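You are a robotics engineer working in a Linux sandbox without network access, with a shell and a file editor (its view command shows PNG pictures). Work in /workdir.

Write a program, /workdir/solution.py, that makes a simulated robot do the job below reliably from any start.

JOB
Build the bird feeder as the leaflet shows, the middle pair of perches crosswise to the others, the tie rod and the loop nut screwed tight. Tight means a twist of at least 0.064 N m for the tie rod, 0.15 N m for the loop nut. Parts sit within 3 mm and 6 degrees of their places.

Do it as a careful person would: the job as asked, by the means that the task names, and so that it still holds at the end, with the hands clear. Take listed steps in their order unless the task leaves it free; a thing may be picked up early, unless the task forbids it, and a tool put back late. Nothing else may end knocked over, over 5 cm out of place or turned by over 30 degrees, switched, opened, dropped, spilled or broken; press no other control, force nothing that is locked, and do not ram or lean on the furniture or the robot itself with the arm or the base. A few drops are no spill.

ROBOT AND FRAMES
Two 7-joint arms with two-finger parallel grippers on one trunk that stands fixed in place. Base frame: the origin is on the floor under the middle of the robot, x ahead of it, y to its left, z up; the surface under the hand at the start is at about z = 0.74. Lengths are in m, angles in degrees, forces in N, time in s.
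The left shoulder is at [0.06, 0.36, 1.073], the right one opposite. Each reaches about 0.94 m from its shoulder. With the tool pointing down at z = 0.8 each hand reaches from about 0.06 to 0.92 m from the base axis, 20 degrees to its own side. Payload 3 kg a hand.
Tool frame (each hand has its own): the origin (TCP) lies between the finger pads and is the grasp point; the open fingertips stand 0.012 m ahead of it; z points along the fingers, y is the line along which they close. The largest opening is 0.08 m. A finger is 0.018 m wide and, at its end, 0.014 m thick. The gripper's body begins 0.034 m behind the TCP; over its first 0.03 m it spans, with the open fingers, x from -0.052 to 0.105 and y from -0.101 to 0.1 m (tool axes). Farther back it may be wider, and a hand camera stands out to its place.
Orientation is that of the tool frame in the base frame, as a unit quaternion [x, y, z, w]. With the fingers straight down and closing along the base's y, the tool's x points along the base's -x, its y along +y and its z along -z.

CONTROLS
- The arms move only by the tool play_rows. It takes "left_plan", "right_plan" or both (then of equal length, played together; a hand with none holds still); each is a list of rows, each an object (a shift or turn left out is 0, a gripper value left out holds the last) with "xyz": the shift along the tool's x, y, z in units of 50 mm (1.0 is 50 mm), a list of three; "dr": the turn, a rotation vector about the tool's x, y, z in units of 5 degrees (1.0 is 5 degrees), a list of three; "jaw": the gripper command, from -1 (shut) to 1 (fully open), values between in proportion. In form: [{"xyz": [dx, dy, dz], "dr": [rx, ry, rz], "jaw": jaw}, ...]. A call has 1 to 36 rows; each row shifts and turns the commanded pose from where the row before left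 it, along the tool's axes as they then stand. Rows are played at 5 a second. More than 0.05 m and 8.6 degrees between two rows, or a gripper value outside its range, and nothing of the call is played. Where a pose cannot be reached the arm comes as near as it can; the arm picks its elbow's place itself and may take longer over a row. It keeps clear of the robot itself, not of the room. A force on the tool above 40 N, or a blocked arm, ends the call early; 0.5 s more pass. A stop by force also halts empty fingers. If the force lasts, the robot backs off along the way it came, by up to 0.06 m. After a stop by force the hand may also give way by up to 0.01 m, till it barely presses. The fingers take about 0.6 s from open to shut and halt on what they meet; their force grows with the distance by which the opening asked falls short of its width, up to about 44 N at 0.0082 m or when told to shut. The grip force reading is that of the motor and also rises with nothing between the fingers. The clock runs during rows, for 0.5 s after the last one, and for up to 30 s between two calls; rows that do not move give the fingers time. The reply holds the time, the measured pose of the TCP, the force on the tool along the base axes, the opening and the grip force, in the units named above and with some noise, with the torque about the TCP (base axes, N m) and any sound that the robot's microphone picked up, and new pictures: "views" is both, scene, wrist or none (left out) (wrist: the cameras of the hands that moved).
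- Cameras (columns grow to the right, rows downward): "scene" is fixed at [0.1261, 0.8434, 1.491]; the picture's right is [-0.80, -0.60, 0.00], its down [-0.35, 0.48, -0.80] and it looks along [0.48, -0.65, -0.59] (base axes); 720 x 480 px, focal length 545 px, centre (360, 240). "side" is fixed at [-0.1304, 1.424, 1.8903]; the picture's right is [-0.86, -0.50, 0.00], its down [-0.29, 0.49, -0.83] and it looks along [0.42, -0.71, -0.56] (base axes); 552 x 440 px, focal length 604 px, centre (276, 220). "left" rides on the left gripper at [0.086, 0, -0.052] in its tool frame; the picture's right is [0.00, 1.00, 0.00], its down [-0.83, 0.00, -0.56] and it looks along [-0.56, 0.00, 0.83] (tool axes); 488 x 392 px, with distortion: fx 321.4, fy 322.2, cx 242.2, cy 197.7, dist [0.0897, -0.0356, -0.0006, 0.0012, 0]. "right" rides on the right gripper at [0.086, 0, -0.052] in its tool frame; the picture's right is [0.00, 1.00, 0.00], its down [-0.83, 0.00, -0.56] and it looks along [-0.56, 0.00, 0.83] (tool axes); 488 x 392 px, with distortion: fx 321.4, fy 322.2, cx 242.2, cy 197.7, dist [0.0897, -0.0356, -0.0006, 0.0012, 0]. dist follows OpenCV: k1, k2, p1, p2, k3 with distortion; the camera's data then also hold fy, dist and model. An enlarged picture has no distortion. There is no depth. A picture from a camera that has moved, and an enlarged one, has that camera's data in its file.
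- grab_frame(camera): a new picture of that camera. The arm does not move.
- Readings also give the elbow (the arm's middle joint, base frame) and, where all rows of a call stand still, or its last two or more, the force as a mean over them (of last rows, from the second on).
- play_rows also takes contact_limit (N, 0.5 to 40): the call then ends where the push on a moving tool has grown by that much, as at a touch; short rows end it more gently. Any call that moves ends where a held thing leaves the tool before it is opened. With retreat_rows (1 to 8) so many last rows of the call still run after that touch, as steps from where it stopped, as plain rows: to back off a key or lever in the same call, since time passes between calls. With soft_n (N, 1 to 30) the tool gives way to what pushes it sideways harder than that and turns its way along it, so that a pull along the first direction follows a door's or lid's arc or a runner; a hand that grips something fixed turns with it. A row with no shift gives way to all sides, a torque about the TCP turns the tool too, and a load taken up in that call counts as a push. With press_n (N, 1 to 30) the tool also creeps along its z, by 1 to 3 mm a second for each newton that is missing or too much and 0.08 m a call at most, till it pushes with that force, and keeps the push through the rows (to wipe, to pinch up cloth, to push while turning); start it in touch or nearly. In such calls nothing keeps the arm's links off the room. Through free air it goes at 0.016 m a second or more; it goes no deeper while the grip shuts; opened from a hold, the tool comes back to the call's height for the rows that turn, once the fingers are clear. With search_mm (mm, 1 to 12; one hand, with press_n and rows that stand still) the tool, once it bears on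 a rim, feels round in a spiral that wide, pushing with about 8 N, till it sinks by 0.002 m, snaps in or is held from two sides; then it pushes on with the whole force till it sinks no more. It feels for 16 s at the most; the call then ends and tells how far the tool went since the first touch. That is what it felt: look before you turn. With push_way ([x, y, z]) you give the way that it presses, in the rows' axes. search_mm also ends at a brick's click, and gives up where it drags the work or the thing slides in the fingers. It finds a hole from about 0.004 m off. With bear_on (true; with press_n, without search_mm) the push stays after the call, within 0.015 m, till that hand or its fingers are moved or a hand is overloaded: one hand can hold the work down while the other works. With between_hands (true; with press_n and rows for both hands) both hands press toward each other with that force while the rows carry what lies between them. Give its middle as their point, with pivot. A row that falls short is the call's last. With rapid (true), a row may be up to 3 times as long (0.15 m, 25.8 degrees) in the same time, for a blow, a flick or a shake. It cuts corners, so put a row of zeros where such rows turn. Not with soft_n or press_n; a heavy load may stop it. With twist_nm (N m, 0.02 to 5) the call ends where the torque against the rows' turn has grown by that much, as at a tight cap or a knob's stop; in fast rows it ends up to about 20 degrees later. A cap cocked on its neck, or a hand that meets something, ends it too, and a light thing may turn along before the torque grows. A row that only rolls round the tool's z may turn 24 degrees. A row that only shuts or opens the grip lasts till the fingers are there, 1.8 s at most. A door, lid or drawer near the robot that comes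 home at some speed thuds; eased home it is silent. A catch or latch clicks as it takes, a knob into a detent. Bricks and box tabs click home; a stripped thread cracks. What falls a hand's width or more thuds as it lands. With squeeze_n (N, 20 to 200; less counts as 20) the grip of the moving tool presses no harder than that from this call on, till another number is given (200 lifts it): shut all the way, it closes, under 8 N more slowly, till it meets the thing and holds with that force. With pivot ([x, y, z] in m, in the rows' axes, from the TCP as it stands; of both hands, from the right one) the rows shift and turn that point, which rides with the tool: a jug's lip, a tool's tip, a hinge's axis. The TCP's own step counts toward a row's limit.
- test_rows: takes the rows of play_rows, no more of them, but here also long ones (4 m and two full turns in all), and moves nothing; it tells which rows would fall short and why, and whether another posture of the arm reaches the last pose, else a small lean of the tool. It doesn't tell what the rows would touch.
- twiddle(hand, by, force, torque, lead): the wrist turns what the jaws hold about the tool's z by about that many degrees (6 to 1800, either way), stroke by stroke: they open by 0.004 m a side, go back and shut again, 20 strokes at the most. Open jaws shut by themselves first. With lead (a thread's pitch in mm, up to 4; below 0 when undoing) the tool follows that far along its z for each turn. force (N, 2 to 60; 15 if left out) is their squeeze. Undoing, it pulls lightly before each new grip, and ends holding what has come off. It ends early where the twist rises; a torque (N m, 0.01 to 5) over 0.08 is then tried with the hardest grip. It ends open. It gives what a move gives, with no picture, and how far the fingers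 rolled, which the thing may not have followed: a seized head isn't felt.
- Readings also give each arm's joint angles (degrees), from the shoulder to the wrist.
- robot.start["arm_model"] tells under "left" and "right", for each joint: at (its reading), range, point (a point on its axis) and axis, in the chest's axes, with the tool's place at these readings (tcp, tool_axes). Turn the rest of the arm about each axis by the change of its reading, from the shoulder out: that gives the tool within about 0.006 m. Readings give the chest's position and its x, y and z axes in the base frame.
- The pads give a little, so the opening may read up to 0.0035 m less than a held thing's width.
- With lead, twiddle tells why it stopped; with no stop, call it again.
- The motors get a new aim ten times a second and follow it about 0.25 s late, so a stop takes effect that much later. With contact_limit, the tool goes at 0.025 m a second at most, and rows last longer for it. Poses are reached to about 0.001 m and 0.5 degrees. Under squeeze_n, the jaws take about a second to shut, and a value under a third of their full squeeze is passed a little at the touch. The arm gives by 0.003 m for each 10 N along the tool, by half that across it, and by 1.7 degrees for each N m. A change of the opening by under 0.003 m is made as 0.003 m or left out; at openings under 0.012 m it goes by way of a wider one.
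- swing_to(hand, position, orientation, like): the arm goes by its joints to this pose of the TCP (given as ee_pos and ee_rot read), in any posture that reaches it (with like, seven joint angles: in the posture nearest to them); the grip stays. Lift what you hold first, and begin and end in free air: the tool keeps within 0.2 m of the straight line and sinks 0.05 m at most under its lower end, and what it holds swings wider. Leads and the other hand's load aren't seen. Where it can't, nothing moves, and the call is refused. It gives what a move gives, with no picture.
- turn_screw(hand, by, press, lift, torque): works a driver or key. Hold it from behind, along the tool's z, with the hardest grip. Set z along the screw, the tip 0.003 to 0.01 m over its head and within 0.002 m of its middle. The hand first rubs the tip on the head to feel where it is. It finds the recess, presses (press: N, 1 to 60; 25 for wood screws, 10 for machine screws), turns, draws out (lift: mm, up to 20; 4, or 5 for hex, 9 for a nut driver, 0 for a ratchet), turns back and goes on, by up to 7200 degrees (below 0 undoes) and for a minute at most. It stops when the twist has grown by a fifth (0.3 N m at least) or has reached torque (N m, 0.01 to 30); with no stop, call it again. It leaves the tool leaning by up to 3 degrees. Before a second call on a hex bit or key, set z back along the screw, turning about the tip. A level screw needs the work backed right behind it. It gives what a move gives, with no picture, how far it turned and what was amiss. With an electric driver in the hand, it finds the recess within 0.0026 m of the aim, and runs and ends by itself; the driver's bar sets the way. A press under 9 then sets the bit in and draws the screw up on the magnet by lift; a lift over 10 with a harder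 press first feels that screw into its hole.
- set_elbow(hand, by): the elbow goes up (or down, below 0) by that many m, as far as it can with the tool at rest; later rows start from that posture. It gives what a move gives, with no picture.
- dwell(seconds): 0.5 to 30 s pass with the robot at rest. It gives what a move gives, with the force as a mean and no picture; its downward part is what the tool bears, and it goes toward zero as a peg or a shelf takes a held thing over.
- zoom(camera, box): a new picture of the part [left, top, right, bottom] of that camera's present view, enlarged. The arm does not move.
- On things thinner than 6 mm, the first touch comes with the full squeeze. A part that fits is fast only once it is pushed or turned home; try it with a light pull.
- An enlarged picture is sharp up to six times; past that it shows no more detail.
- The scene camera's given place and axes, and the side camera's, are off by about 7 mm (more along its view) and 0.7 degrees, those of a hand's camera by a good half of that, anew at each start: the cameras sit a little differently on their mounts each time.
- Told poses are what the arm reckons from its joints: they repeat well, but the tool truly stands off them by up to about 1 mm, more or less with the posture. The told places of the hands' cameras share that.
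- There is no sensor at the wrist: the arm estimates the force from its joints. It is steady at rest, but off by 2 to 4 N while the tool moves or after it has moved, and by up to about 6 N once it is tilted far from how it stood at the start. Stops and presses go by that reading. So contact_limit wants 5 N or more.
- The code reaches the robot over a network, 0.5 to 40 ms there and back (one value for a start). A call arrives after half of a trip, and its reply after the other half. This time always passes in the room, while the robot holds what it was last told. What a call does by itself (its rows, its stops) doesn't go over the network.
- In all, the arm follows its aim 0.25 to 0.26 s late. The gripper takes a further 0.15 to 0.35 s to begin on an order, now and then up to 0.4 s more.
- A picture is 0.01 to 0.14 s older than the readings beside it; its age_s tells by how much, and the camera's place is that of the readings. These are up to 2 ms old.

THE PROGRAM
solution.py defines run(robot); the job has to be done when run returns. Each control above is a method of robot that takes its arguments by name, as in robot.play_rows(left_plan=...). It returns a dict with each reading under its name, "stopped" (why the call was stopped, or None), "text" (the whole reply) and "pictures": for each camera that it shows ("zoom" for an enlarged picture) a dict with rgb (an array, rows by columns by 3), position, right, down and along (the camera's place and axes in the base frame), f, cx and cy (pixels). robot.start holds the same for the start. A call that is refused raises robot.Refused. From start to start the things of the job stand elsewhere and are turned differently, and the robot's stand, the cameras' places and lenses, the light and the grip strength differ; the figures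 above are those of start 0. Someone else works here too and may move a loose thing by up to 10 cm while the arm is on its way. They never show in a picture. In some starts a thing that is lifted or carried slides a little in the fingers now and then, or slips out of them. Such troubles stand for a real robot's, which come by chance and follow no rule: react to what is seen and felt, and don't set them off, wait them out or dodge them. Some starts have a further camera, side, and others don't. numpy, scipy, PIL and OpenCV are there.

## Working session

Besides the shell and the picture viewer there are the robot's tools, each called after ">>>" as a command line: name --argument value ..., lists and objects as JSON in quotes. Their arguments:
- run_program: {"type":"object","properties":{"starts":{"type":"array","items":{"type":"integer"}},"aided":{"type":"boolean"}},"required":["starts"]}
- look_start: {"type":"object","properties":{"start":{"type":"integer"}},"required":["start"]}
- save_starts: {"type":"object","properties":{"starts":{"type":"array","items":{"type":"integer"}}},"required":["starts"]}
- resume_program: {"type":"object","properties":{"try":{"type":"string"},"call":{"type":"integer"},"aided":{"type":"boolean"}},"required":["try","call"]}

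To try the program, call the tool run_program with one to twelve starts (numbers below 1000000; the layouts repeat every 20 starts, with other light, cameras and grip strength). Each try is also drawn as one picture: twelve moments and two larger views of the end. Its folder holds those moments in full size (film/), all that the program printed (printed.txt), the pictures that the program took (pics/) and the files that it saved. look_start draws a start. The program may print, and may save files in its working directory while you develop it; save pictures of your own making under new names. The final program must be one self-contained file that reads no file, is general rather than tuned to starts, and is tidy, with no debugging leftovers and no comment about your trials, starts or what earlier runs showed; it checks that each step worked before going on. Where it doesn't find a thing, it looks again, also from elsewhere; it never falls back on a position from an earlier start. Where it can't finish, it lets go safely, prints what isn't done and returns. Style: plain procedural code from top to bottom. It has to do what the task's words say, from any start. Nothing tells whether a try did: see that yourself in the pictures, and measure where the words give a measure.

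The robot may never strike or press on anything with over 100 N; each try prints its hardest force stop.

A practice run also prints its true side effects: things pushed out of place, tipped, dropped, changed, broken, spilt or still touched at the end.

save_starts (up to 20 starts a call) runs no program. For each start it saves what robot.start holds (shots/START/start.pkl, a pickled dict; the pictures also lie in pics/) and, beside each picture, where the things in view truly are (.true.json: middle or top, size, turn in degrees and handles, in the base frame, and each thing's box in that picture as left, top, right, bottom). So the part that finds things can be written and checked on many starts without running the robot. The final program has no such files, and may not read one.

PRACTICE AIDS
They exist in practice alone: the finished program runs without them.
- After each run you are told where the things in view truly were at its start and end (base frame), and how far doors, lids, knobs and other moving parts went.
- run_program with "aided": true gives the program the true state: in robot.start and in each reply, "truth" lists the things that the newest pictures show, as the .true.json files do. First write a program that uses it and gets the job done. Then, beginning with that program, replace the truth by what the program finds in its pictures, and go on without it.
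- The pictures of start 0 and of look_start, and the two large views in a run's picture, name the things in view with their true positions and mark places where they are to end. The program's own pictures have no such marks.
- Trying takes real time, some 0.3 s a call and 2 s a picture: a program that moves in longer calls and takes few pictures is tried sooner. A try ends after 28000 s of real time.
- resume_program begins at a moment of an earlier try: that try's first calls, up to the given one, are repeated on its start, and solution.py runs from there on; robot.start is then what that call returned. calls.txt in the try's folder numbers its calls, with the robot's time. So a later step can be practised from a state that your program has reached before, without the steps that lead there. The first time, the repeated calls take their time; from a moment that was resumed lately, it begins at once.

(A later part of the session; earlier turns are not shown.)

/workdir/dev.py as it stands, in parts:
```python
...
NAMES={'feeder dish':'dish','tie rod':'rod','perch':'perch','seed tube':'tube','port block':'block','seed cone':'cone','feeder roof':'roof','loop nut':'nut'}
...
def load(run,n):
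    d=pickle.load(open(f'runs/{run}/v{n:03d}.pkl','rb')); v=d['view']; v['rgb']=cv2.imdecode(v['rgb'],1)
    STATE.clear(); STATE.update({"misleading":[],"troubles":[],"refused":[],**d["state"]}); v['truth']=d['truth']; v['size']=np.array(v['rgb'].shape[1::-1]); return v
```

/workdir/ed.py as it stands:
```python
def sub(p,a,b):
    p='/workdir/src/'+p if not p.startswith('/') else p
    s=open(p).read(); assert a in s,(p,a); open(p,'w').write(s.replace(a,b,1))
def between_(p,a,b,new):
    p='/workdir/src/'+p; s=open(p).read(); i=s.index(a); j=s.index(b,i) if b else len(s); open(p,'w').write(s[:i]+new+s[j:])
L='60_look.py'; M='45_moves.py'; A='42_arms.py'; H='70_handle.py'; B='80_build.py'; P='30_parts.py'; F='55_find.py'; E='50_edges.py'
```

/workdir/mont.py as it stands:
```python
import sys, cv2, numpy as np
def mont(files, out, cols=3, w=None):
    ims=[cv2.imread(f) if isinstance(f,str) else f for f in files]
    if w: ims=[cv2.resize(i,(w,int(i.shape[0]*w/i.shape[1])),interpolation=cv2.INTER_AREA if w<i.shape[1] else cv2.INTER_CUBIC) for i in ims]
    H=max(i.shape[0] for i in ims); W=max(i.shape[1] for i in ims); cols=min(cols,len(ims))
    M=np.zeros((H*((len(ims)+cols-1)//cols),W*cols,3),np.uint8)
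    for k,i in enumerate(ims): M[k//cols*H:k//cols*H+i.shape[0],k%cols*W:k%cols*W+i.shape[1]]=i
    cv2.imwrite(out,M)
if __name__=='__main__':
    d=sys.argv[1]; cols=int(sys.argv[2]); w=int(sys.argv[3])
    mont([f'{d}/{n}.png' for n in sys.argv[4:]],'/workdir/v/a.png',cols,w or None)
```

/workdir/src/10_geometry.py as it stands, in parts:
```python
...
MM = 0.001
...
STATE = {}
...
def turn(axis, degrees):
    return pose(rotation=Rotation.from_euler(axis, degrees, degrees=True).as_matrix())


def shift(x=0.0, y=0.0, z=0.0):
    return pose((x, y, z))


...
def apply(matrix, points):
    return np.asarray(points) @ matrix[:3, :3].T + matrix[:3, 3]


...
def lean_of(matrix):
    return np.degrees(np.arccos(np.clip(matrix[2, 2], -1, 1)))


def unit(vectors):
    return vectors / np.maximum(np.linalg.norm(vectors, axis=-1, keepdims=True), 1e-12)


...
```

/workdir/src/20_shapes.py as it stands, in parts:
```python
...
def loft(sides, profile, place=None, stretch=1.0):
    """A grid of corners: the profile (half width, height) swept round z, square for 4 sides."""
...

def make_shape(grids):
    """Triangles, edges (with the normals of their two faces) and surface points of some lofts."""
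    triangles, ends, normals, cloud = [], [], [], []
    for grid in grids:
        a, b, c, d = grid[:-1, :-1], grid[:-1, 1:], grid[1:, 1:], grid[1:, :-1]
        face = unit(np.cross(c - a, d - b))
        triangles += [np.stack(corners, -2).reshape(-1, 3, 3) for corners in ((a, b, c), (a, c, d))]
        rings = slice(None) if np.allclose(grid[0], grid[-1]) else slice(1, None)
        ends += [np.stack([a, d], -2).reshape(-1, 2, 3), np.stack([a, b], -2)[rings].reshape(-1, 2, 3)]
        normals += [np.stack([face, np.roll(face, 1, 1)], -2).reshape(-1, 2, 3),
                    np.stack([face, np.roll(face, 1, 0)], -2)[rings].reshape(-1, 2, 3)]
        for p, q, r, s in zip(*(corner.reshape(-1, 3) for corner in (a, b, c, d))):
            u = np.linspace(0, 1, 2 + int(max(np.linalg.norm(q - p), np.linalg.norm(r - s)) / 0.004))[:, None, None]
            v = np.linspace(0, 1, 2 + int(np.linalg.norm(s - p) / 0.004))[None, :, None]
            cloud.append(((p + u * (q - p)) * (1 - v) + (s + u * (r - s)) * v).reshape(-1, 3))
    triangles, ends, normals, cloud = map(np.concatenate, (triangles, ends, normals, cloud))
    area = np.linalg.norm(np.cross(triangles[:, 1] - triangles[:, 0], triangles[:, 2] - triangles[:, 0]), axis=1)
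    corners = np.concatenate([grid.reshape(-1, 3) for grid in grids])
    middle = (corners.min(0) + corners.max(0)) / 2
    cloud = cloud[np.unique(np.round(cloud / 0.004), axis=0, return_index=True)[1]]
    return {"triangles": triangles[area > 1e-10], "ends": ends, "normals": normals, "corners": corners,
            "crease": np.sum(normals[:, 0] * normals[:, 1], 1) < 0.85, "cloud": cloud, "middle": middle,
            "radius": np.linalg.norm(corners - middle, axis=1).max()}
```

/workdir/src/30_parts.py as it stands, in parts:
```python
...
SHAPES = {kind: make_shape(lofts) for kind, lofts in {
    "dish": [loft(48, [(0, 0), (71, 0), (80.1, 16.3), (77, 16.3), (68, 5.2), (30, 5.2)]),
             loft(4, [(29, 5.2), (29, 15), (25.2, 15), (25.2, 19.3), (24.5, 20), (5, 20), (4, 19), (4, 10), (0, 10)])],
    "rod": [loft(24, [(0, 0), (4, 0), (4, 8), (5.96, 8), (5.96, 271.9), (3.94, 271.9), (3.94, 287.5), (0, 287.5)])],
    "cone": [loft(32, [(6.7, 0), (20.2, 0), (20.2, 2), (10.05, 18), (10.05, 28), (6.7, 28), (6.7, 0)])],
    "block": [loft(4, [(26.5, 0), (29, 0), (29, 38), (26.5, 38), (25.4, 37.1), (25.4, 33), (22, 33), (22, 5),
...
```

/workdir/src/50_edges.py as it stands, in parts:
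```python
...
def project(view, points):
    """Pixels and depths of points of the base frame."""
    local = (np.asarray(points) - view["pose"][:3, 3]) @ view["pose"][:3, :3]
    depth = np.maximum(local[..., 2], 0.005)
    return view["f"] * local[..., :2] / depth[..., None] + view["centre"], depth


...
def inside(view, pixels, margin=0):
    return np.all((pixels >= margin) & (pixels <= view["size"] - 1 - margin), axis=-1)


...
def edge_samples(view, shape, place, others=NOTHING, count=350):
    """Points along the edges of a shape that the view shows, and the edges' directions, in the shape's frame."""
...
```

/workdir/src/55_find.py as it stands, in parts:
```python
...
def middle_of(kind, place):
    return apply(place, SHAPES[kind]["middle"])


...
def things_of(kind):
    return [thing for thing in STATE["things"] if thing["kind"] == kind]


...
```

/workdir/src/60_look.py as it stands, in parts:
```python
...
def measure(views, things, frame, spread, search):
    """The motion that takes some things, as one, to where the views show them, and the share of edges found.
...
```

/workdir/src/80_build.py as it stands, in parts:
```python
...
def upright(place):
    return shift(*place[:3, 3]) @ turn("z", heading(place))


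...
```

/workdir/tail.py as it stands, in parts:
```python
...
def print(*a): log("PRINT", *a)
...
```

```bash
cd /workdir && cat > t19.py <<'EOF'
# along-ray error of single-view fits, by variant
from dev import *
import collections
old=edge_strength
def linear(view, pixels, normals):
    if "lin" not in view:
        image = cv2.GaussianBlur(view["rgb"].astype(np.float32), (0, 0), 1.0)
        slopes = [cv2.Sobel(image, cv2.CV_32F, *order, ksize=3) / 8 for order in ((1, 0), (0, 1))]
        gain = 11 / np.sqrt(cv2.GaussianBlur(image, (0, 0), 2.0) + 10)
        view["lin"] = slopes, gain
        view["grain2"] = max(0.25, float(np.median(np.linalg.norm(slopes[0]*gain, axis=2))))
    x, y = pixels[..., 0].astype(np.float32), pixels[..., 1].astype(np.float32)
    slopes, gain = view["lin"]
    gain = 1/(1/np.maximum(cv2.remap(gain, x, y, cv2.INTER_LINEAR, borderMode=cv2.BORDER_REPLICATE),1e-3)).mean(1, keepdims=True)
    dx, dy = (cv2.remap(slope, x, y, cv2.INTER_LINEAR)*gain for slope in slopes)
    nx, ny = normals[:, 0, None, None], normals[:, 1, None, None]
    across = np.linalg.norm(dx * nx + dy * ny, axis=-1) - 0.7 * np.linalg.norm(dx * ny - dy * nx, axis=-1)
    across = np.maximum(across - view["grain2"], 0)
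    return across / (across + 3 * view["grain2"] + 1.5)
out=collections.defaultdict(list)
for run in sys.argv[1:]:
    for f in sorted(glob.glob(f'runs/{run}/v*.pkl'))[18:]:
        n=int(f[-7:-4]); v=load(run,n)
        for t in STATE['things']:
            k=t['kind']
            if k not in('perch','block','cone','tube'): continue
            c=[x for x in v['truth'] if NAMES.get(x['name'])==k]
            if not c: continue
            m=middle_of(k,t['pose']); x=min(c,key=lambda x:np.linalg.norm(m-x['centre']))
            if np.linalg.norm(m-x['centre'])>.006 or not inside(v,project(v,m)[0],40) or project(v,m)[1]>.22: continue
            if k=='perch' and t.get('hand') and abs(lean_of(t['hold'])-159)>10: continue
            if k=='perch' and not t.get('hand') and x['tilt']==5: t['pose']=upright(t['pose'])@turn('y',4.5)
            t['pose']=shift(*(x['centre']-middle_of(k,t['pose'])))@t['pose']; m=np.array(x['centre']); ray=unit(m-v['pose'][:3,3]); r=[]
            for fn in(old,linear):
                edge_strength=fn; mo,sh=measure([v],[t],shift(*m),(3,3,3,1,1,1),2); r+=[(apply(mo,m)-m)@ray*1000,sh]
            if r[1]>.5: out[k,bool(t.get('hand')),run].append(r+[project(v,m)[1]])
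for key in sorted(out):
    a=np.array(out[key]); print(key,len(a),'dist %.2f old %.1f+-%.1f sh %.2f | lin %.1f+-%.1f sh %.2f'%(a[:,4].mean(),a[:,0].mean(),a[:,0].std(),a[:,1].mean(),a[:,2].mean(),a[:,2].std(),a[:,3].mean()))
EOF
python3 t19.py 021_start1 021_start3 021_start8 021_start10 020_start1 020_start2 020_start9
```

```text
('block', False, '020_start1') 3 dist 0.15 old -0.4+-0.3 sh 0.82 | lin -0.4+-0.3 sh 0.82
('block', False, '020_start2') 5 dist 0.14 old -0.6+-0.5 sh 0.85 | lin -0.6+-0.5 sh 0.85
('block', False, '020_start9') 1 dist 0.16 old 0.2+-0.0 sh 0.91 | lin 0.2+-0.0 sh 0.91
('block', False, '021_start1') 6 dist 0.15 old -0.3+-0.3 sh 0.78 | lin -0.3+-0.3 sh 0.78
('block', False, '021_start10') 16 dist 0.16 old -0.0+-0.4 sh 0.82 | lin -0.0+-0.4 sh 0.82
('block', False, '021_start3') 7 dist 0.15 old -0.2+-0.2 sh 0.80 | lin -0.2+-0.2 sh 0.80
('block', False, '021_start8') 8 dist 0.14 old -0.3+-0.2 sh 0.83 | lin -0.3+-0.2 sh 0.83
('block', True, '020_start1') 4 dist 0.12 old 0.1+-0.1 sh 0.94 | lin 0.1+-0.1 sh 0.94
('block', True, '020_start2') 5 dist 0.12 old -0.5+-0.7 sh 0.90 | lin -0.5+-0.7 sh 0.90
('block', True, '021_start1') 4 dist 0.12 old 0.2+-0.3 sh 0.91 | lin 0.2+-0.3 sh 0.91
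('block', True, '021_start10') 6 dist 0.12 old 0.1+-0.4 sh 0.96 | lin 0.1+-0.4 sh 0.96
('block', True, '021_start3') 4 dist 0.12 old -0.1+-0.3 sh 0.95 | lin -0.1+-0.3 sh 0.95
('block', True, '021_start8') 3 dist 0.11 old -0.3+-0.2 sh 0.97 | lin -0.3+-0.2 sh 0.97
('cone', False, '020_start1') 5 dist 0.15 old -0.4+-0.5 sh 0.75 | lin -0.4+-0.5 sh 0.75
('cone', False, '020_start2') 9 dist 0.15 old -0.5+-1.2 sh 0.74 | lin -0.5+-1.2 sh 0.74
('cone', False, '020_start9') 2 dist 0.19 old 0.1+-0.1 sh 0.74 | lin 0.1+-0.1 sh 0.74
('cone', False, '021_start1') 11 dist 0.15 old -1.0+-0.6 sh 0.69 | lin -1.0+-0.6 sh 0.69
('cone', False, '021_start10') 8 dist 0.17 old -0.8+-0.9 sh 0.83 | lin -0.8+-0.9 sh 0.83
('cone', False, '021_start3') 7 dist 0.15 old -0.6+-0.5 sh 0.70 | lin -0.6+-0.5 sh 0.70
('cone', False, '021_start8') 10 dist 0.14 old -0.7+-0.4 sh 0.71 | lin -0.7+-0.4 sh 0.71
('cone', True, '020_start1') 2 dist 0.11 old 0.0+-0.0 sh 0.96 | lin 0.0+-0.0 sh 0.96
('cone', True, '020_start2') 2 dist 0.11 old 1.0+-0.3 sh 0.96 | lin 1.0+-0.3 sh 0.96
('cone', True, '020_start9') 2 dist 0.11 old 0.2+-0.5 sh 0.95 | lin 0.2+-0.5 sh 0.95
('cone', True, '021_start1') 2 dist 0.11 old 1.1+-0.4 sh 0.93 | lin 1.1+-0.4 sh 0.93
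('cone', True, '021_start10') 3 dist 0.11 old 0.0+-0.2 sh 0.88 | lin 0.0+-0.2 sh 0.88
('cone', True, '021_start3') 2 dist 0.12 old -0.2+-0.1 sh 0.92 | lin -0.2+-0.1 sh 0.92
('cone', True, '021_start8') 2 dist 0.10 old 0.4+-0.1 sh 0.98 | lin 0.4+-0.1 sh 0.98
('perch', False, '020_start1') 6 dist 0.16 old -0.2+-1.1 sh 0.78 | lin -0.2+-1.1 sh 0.78
('perch', False, '020_start2') 3 dist 0.17 old -0.2+-0.8 sh 0.87 | lin -0.2+-0.8 sh 0.87
('perch', False, '021_start1') 3 dist 0.17 old -2.9+-2.9 sh 0.90 | lin -2.9+-2.9 sh 0.90
('perch', False, '021_start10') 21 dist 0.16 old 0.0+-2.0 sh 0.80 | lin 0.0+-2.0 sh 0.80
('perch', False, '021_start3') 8 dist 0.17 old -1.2+-2.6 sh 0.83 | lin -1.2+-2.6 sh 0.83
('perch', False, '021_start8') 2 dist 0.17 old -1.2+-0.3 sh 0.69 | lin -1.2+-0.3 sh 0.69
('perch', True, '020_start1') 2 dist 0.09 old -2.3+-0.0 sh 0.87 | lin -2.3+-0.0 sh 0.87
('perch', True, '021_start10') 8 dist 0.09 old -1.0+-0.4 sh 0.88 | lin -1.0+-0.4 sh 0.88
('perch', True, '021_start3') 4 dist 0.09 old -1.2+-0.2 sh 0.91 | lin -1.2+-0.2 sh 0.91
('tube', False, '021_start10') 11 dist 0.18 old -0.3+-0.4 sh 0.84 | lin -0.3+-0.4 sh 0.84
('tube', True, '021_start10') 4 dist 0.12 old -0.6+-0.4 sh 0.60 | lin -0.6+-0.4 sh 0.60
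```

```bash
cd /workdir && sed -i 's/^import collections/import collections,dev/; s/edge_strength=fn;/dev.edge_strength=fn;/' t19.py && python3 t19.py 021_start1 021_start3 021_start8 021_start10 020_start1 020_start2 020_start9 | grep -E "perch|tube|'block', True"; cat t15.py; cat bundle.py
```

```text
('block', True, '020_start1') 4 dist 0.12 old 0.1+-0.1 sh 0.94 | lin -0.0+-0.1 sh 0.93
('block', True, '020_start2') 5 dist 0.12 old -0.5+-0.7 sh 0.90 | lin -0.6+-0.7 sh 0.90
('block', True, '021_start1') 4 dist 0.12 old 0.2+-0.3 sh 0.91 | lin 0.2+-0.3 sh 0.90
('block', True, '021_start10') 6 dist 0.12 old 0.1+-0.4 sh 0.96 | lin 0.1+-0.4 sh 0.95
('block', True, '021_start3') 4 dist 0.12 old -0.1+-0.3 sh 0.95 | lin -0.1+-0.3 sh 0.94
('block', True, '021_start8') 3 dist 0.11 old -0.3+-0.2 sh 0.97 | lin -0.4+-0.2 sh 0.97
('perch', False, '020_start1') 6 dist 0.16 old -0.2+-1.1 sh 0.78 | lin -0.4+-1.0 sh 0.76
('perch', False, '020_start2') 3 dist 0.17 old -0.2+-0.8 sh 0.87 | lin 0.3+-0.4 sh 0.80
('perch', False, '021_start1') 3 dist 0.17 old -2.9+-2.9 sh 0.90 | lin -2.9+-2.7 sh 0.84
('perch', False, '021_start10') 21 dist 0.16 old 0.0+-2.0 sh 0.80 | lin -0.1+-1.9 sh 0.82
('perch', False, '021_start3') 8 dist 0.17 old -1.2+-2.6 sh 0.83 | lin -1.3+-2.6 sh 0.82
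('perch', False, '021_start8') 2 dist 0.17 old -1.2+-0.3 sh 0.69 | lin -1.2+-0.2 sh 0.67
('perch', True, '020_start1') 2 dist 0.09 old -2.3+-0.0 sh 0.87 | lin -2.3+-0.1 sh 0.87
('perch', True, '021_start10') 8 dist 0.09 old -1.0+-0.4 sh 0.88 | lin -1.0+-0.3 sh 0.88
('perch', True, '021_start3') 4 dist 0.09 old -1.2+-0.2 sh 0.91 | lin -1.2+-0.2 sh 0.90
('tube', False, '021_start10') 11 dist 0.18 old -0.3+-0.4 sh 0.84 | lin -0.2+-0.4 sh 0.85
('tube', True, '021_start10') 4 dist 0.12 old -0.6+-0.4 sh 0.60 | lin -0.5+-0.4 sh 0.61
# t15.py kind run.. : fit a part's dimensions to the saved close views
from bundle import *
def arc(r,z,rr,a0,a1,n=4): return [(r-rr+rr*np.cos(a),z+rr*np.sin(a)) for a in np.radians(np.linspace(a0,a1,n+1))]
B={'perch':(lambda hw,hl,hh,br,bz,k0,kr,L,rr,r0,pw,pl:[loft(4,[(0,-pl),(pw,-pl),(pw,0)]),loft(4,[(pw,0),(hw,0),(hw,hh),(0,hh)],None,hl/hw),
      loft(20,[(br,hl),(br,k0)]+arc(kr,k0+r0,r0,-60,0,2)+arc(kr,L-rr,rr,0,90)+[(0,L)],shift(z=bz*MM)@turn('y',90))],
      dict(hw=6.5,hl=6.5,hh=10,br=3.8,bz=5,k0=46,kr=4.7,L=52.3,rr=1.6,r0=1.0,pw=4,pl=11)),
 'rod':(lambda r,rt,sh,top,rb:[loft(24,[(0,0),(rb,0),(rb,8),(r,8),(r,sh),(rt,sh),(rt,top),(0,top)])],dict(r=6,rt=4,sh=272,top=288,rb=4)),
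 'cone':(lambda ri,R,h1,r,h2,H:[loft(32,[(ri,0),(R,0),(R,h1),(r,h2),(r,H),(ri,H),(ri,0)])],dict(ri=6.5,R=20,h1=3,r=10,h2=17,H=28)),
 'block':(lambda o,H,c,i1,z1,i2,so,si,sh,sx:[loft(4,[(c,0),(o,0),(o,H),(c,H),(i1,H-.8),(i1,z1),(i2,z1),(i2,5),(i1,5),(i1,.8),(c,0)])]+[loft(4,socket(so,si,0,sh,1),shift(s*sx*MM)) for s in(1,-1)],dict(o=29,H=38,c=26.4,i1=25.6,z1=33,i2=22,so=9,si=4.4,sh=12,sx=38)),
 'tube':(lambda i,o,c,H:[loft(4,[(i,0),(o-c,0),(o,c),(o,H-c),(o-c,H),(i,H),(i,0)])],dict(i=22,o=25,c=.8,H=50)),
 'roof':(lambda z0,W,z1,w,z2,so,r,H,ri:[loft(4,[(0,z0),(W,z0),(W,z1),(w,z2),(0,z2)]),loft(4,socket(so,25.6,0,z0,.01)),loft(24,[(r,z2),(r,H),(ri,H),(ri,z2)])],dict(z0=5,W=55,z1=7,w=11,z2=26,so=29,r=10.5,H=40,ri=6.3)),
 'nut':(lambda R,h,r2,h2,rr,wr,zc:[loft(24,[(0,12),(4,12),(4,.8),(4.8,0),(R,0),(R,h),(r2,h2),(0,h2)]),loft(24,[(rr+wr*np.cos(a),wr*np.sin(a)) for a in np.linspace(0,2*np.pi,13)],shift(z=zc*MM)@turn('x',90))],dict(R=11,h=16,r2=8,h2=18.5,rr=12.5,wr=2.8,zc=30.5))}
kind=sys.argv[1]; build,par=B[kind]; obs=[];mounts={};poses={};pri={}
for run in sys.argv[2:]:
    for f in sorted(glob.glob(f'runs/{run}/v*.pkl')):
        n=int(f[-7:-4])
        if n<19: continue
        v=load(run,n); mounts[run,v['hand']]=STATE['mount',v['hand']]
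        for t in things_of(kind):
            px,d=project(v,apply(t['pose'],SHAPES[kind]['cloud'][::5]))
            if inside(v,px).mean()<(0.08 if kind=='rod' else 0.5) or d.min()>0.2: continue
            o=triangles_of(x for x in STATE['things'] if x is not t)
            P,sh=fit_edges([v],SHAPES[kind],t['pose'],(.002,.002,.002,2,2,2),.005,others=o)
            if sh<0.45: continue
            c=[x for x in v['truth'] if NAMES.get(x['name'])==kind]; m=middle_of(kind,P); key=(run,n,id(t)); pr=(.002,.002,.002,2,2,2)
            if c:
                x=min(c,key=lambda x:np.linalg.norm(m-x['centre']))
                if np.linalg.norm(m-x['centre'])>.006: continue
                P=shift(*(np.array(x['centre'])-m))@P; pr=(.0006,.0006,.0005,.7,.7,1); key=(run,tuple(x['centre']),t.get('hand') and n)
            if key not in poses: poses[key]=P; pri[key]=pr
            obs.append(({**v,'others':o},(run,v['hand']),key))
print(len(obs),'views',len(poses),'poses')
import bundle as bb
shape,x,par=bundle(build,par,obs,mounts,poses,pri,free_mount='tight',reaches=(8,6,4,3,2.5,2,2))
print('mount changes',(x[:,:3]*1000).round(1).tolist())
idx=np.argsort([-o[0]['f']/project(o[0],poses[o[2]][:3,3])[1] for o in obs])[[0,1,len(obs)//4,len(obs)//2]]
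mont([draw(obs[i][0],[(shape,poses[obs[i][2]])],1,obs[i][0]['others']) for i in idx],'v/a.png',2,680)
from dev import *
def locate(shape,pts,dirs):
    a=shape['ends'][:,0]; d=shape['ends'][:,1]-a; L=np.maximum((d*d).sum(1),1e-16)
    t=np.clip(((pts[:,None]-a)*d).sum(2)/L,0,1); dist=np.linalg.norm(pts[:,None]-a-t[...,None]*d,axis=2)+(L<1e-14)
    i=dist.argmin(1); return i,t[np.arange(len(pts)),i]
def bundle(build,par,obs,mounts,poses,priors,free_mount=True,psig=1.0,focal=0.0001,reaches=(5,4,3,3,2.5,2,2,2)):
    """obs: (view, mount key, pose key). mounts: key->4x4 ; poses: key->4x4; priors: key->sigma6"""
    names=list(par); p0=np.array([par[n] for n in names],float); p=p0.copy(); mk=list(mounts); pk=list(poses)
    N=len(p)+7*len(mk)+6*len(pk); x=np.zeros(N); M0=dict(mounts); P0=dict(poses)
    sig=np.r_[[psig]*len(p),np.tile(np.r_[.0005,.0005,.001,[.002]*3,focal] if free_mount=="tight" else np.r_[.004,.004,.008,[.008]*3,focal] if free_mount else [1e-6]*7,len(mk)),np.concatenate([np.r_[priors[k][:3],np.radians(priors[k][3:])] for k in pk])]
    for reach in reaches:
        p=p0+x[:len(p)]; shape=make_shape(build(**dict(zip(names,p)))); dends=[]
        for j in range(len(p)):
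            q=p.copy(); q[j]+=0.01; dends.append((make_shape(build(**dict(zip(names,q))))['ends']-shape['ends'])/0.01)
        H=np.diag(1/sig**2); g=-x/sig**2; shares=[]
        for v,m,k in obs:
            im=len(p)+7*mk.index(m); ip=len(p)+7*len(mk)+6*pk.index(k)
            mounts[m]=M0[m]@twist(x[im:im+6]); v['pose']=v['told']@mounts[m]; v.setdefault('f0',v['f']); v['f']=v['f0']*(1+x[im+6])
            P=poses[k]=pose(P0[k][:3,3]+x[ip:ip+3],twist(x[ip:ip+6])[:3,:3]@P0[k][:3,:3])
            pts,dirs=edge_samples(v,shape,P,v.get('others',NOTHING))
            if len(pts)<12: continue
            px,nr=edge_normals(v,P,pts,dirs); off,st=match_edges(v,px,nr,reach); S=edge_slopes(v,P,pts,nr)
            w=np.sqrt(st/(1+(off/(0.4*reach))**2)*40/max(len(pts),150))/0.6; J=np.zeros((len(pts),N)); J[:,ip:ip+6]=S
            A=v['pose'][:3,:3]; W=apply(P,pts); J[:,im:im+3]=-S[:,:3]@A; J[:,im+3:im+6]=-np.cross(W-v['pose'][:3,3],S[:,:3])@A; J[:,im+6]=((px-v['centre'])*nr).sum(1)
            i,t=locate(shape,pts,dirs)
            for j,de in enumerate(dends): J[:,j]=(((de[i,0]*(1-t[:,None])+de[i,1]*t[:,None])@P[:3,:3].T)*S[:,:3]).sum(1)
            J*=w[:,None]; H+=J.T@J; g+=J.T@(off*w); shares.append(np.mean((np.abs(off)<1.2)&(st>0.2)))
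        x+=np.linalg.solve(H,g)
    sd=np.sqrt(np.diag(np.linalg.inv(H)))
    print('share',np.mean(shares).round(3),' '.join(f'{n}={p0[j]+x[j]:.2f}±{sd[j]:.2f}' for j,n in enumerate(names)))
    return shape,x[len(p):len(p)+7*len(mk)].reshape(-1,7),dict(zip(names,p0+x[:len(p)]))
```

```bash
cd /workdir && cat > t20.py <<'EOF'
from dev import *
ims=[]
for run,n in (('021_start10',73),('021_start3',53),('021_start10',75),('021_start1',42),('021_start10',87),('021_start10',93)):
    v=load(run,n); t=min(things_of('perch'),key=lambda t:np.linalg.norm(project(v,middle_of('perch',t['pose']))[0]-v['size']/2)+2000*np.linalg.norm(t['pose'][:3,3]-v['pose'][:3,3]))
    x=min([x for x in v['truth'] if x['name']=='perch'],key=lambda x:np.linalg.norm(middle_of('perch',t['pose'])-x['centre']))
    if x['tilt']==5: t['pose']=upright(t['pose'])@turn('y',4.7)
    m=np.array(x['centre']); t['pose']=shift(*(m-middle_of('perch',t['pose'])))@t['pose']; mo,sh=measure([v],[t],shift(*m),(1,1,1,1,1,1),2); P=mo@t['pose']
    px=project(v,apply(P,SHAPES['perch']['corners']))[0]; lo=np.maximum(px.min(0)-12,0).astype(int); hi=np.minimum(px.max(0)+12,v['size']).astype(int); s=min(660/(hi-lo)[1],460/(hi-lo)[0])
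    im=cv2.resize(v['rgb'][lo[1]:hi[1],lo[0]:hi[0],::-1].copy(),None,fx=s,fy=s,interpolation=cv2.INTER_CUBIC)
    for u in project(v,apply(P,edge_samples(v,SHAPES['perch'],P,count=120)[0]))[0]: cv2.circle(im,tuple(np.round(((u-lo+0.5)*s-0.5)*16).astype(int).tolist()),14,(255,0,255),-1,cv2.LINE_AA,4)
    c=np.zeros((662,462,3),np.uint8); c[:im.shape[0],:im.shape[1]]=im; ims.append(c); print(run,n,v['f'],v['size'],sh,((apply(mo,m)-m)*1000).round(1))
cv2.imwrite('v/a.png',np.vstack([np.hstack(ims[:3]),np.hstack(ims[3:])]))
EOF
python3 t20.py
```

```text
021_start10 73 787.9 [488 392] 0.8246445497630331 [-0.4 -0.2  0.5]
021_start3 53 624.9 [488 392] 0.9549763033175356 [-0.4 -1.2  0.3]
021_start10 75 761.5 [488 392] 0.837696335078534 [-1.  -0.5  1.6]
021_start1 42 888.2 [488 392] 0.8938053097345132 [-0.5 -0.8  1.3]
021_start10 87 686.6 [488 392] 0.8441330998248686 [ 0.  -0.3  0.4]
021_start10 93 775.3 [488 392] 0.8527131782945736 [-0.7  0.   1. ]
```

View /workdir/v/a.png

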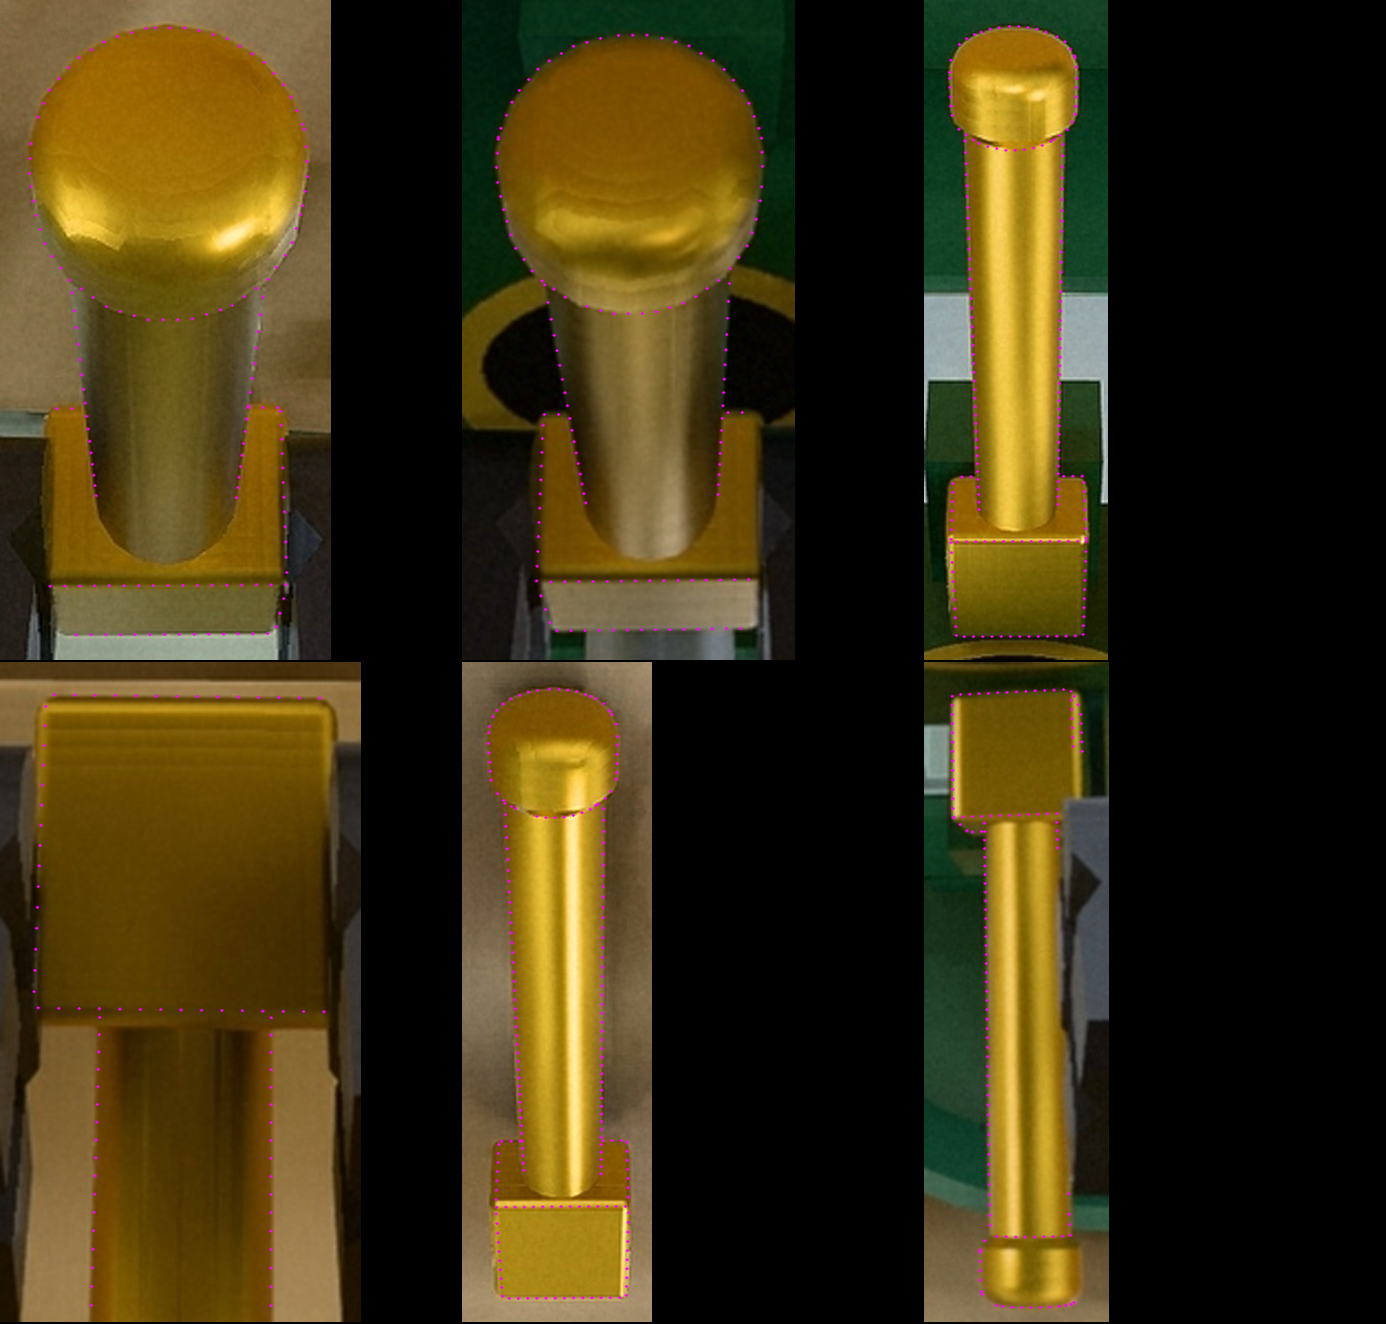

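```bash
cd /workdir && cat > e3.py <<'EOF'
from ed import *
sub('20_shapes.py','def make_shape(','''def rounded_box(half, height, radius):
    """A square box that stands on z = 0, with its edges rounded."""
    arc = np.radians([0, 30, 60, 90])
    rings = [(half - radius, radius * np.sin(a), radius * (1 - np.cos(a))) for a in arc]
    rings = [(0, 0, 0), *rings, *((core, r, height - z) for core, r, z in rings[::-1]), (0, 0, height)]
    angles = [(quarter + np.pi / 4, quarter + a) for quarter in np.arange(4) * np.pi / 2 for a in arc]
    return np.array([[(core * np.sign(np.cos(corner)) + r * np.cos(a), core * np.sign(np.sin(corner)) + r * np.sin(a), z)
                      for corner, a in angles + angles[:1]] for core, r, z in rings]) * MM


def make_shape(''')
s=open('t15.py').read()
i=s.index("B={'perch'"); j=s.index(" 'rod':")
s=s[:i]+"""B={'perch':(lambda hw,hh,rad,br,bz,k0,kr,L,rr,r0,pw,pl:[loft(4,[(0,-pl),(pw,-pl),(pw,0)]),rounded_box(hw,hh,rad),
      loft(20,[(br,hw),(br,k0)]+arc(kr,k0+r0,r0,-60,0,2)+arc(kr,L-rr,rr,0,90)+[(0,L)],shift(z=bz*MM)@turn('y',90))],
      dict(hw=7,hh=10,rad=1,br=3.95,bz=5,k0=46,kr=4.95,L=52,rr=1.6,r0=1.2,pw=4,pl=11)),
"""+s[j:]
open('t15.py','w').write(s)
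EOF
python3 e3.py; python3 t15.py perch 021_start3 021_start10 020_start2 020_start1
```

```text
68 views 57 poses
share 0.856 hw=6.92±0.01 hh=9.91±0.04 rad=0.83±0.05 br=3.96±0.01 bz=4.87±0.06 k0=46.08±0.06 kr=4.92±0.01 L=51.93±0.07 rr=1.74±0.11 r0=1.35±0.06 pw=3.93±0.20 pl=11.00±1.00
mount changes [[0.2, 0.4, 1.0], [0.0, -0.1, -0.3], [0.3, -0.0, 0.8], [-0.1, -0.2, -0.3], [-0.2, 0.0, -0.3], [0.0, 0.0, 0.0], [0.1, 0.1, 0.7], [0.0, 0.0, 0.0]]
```

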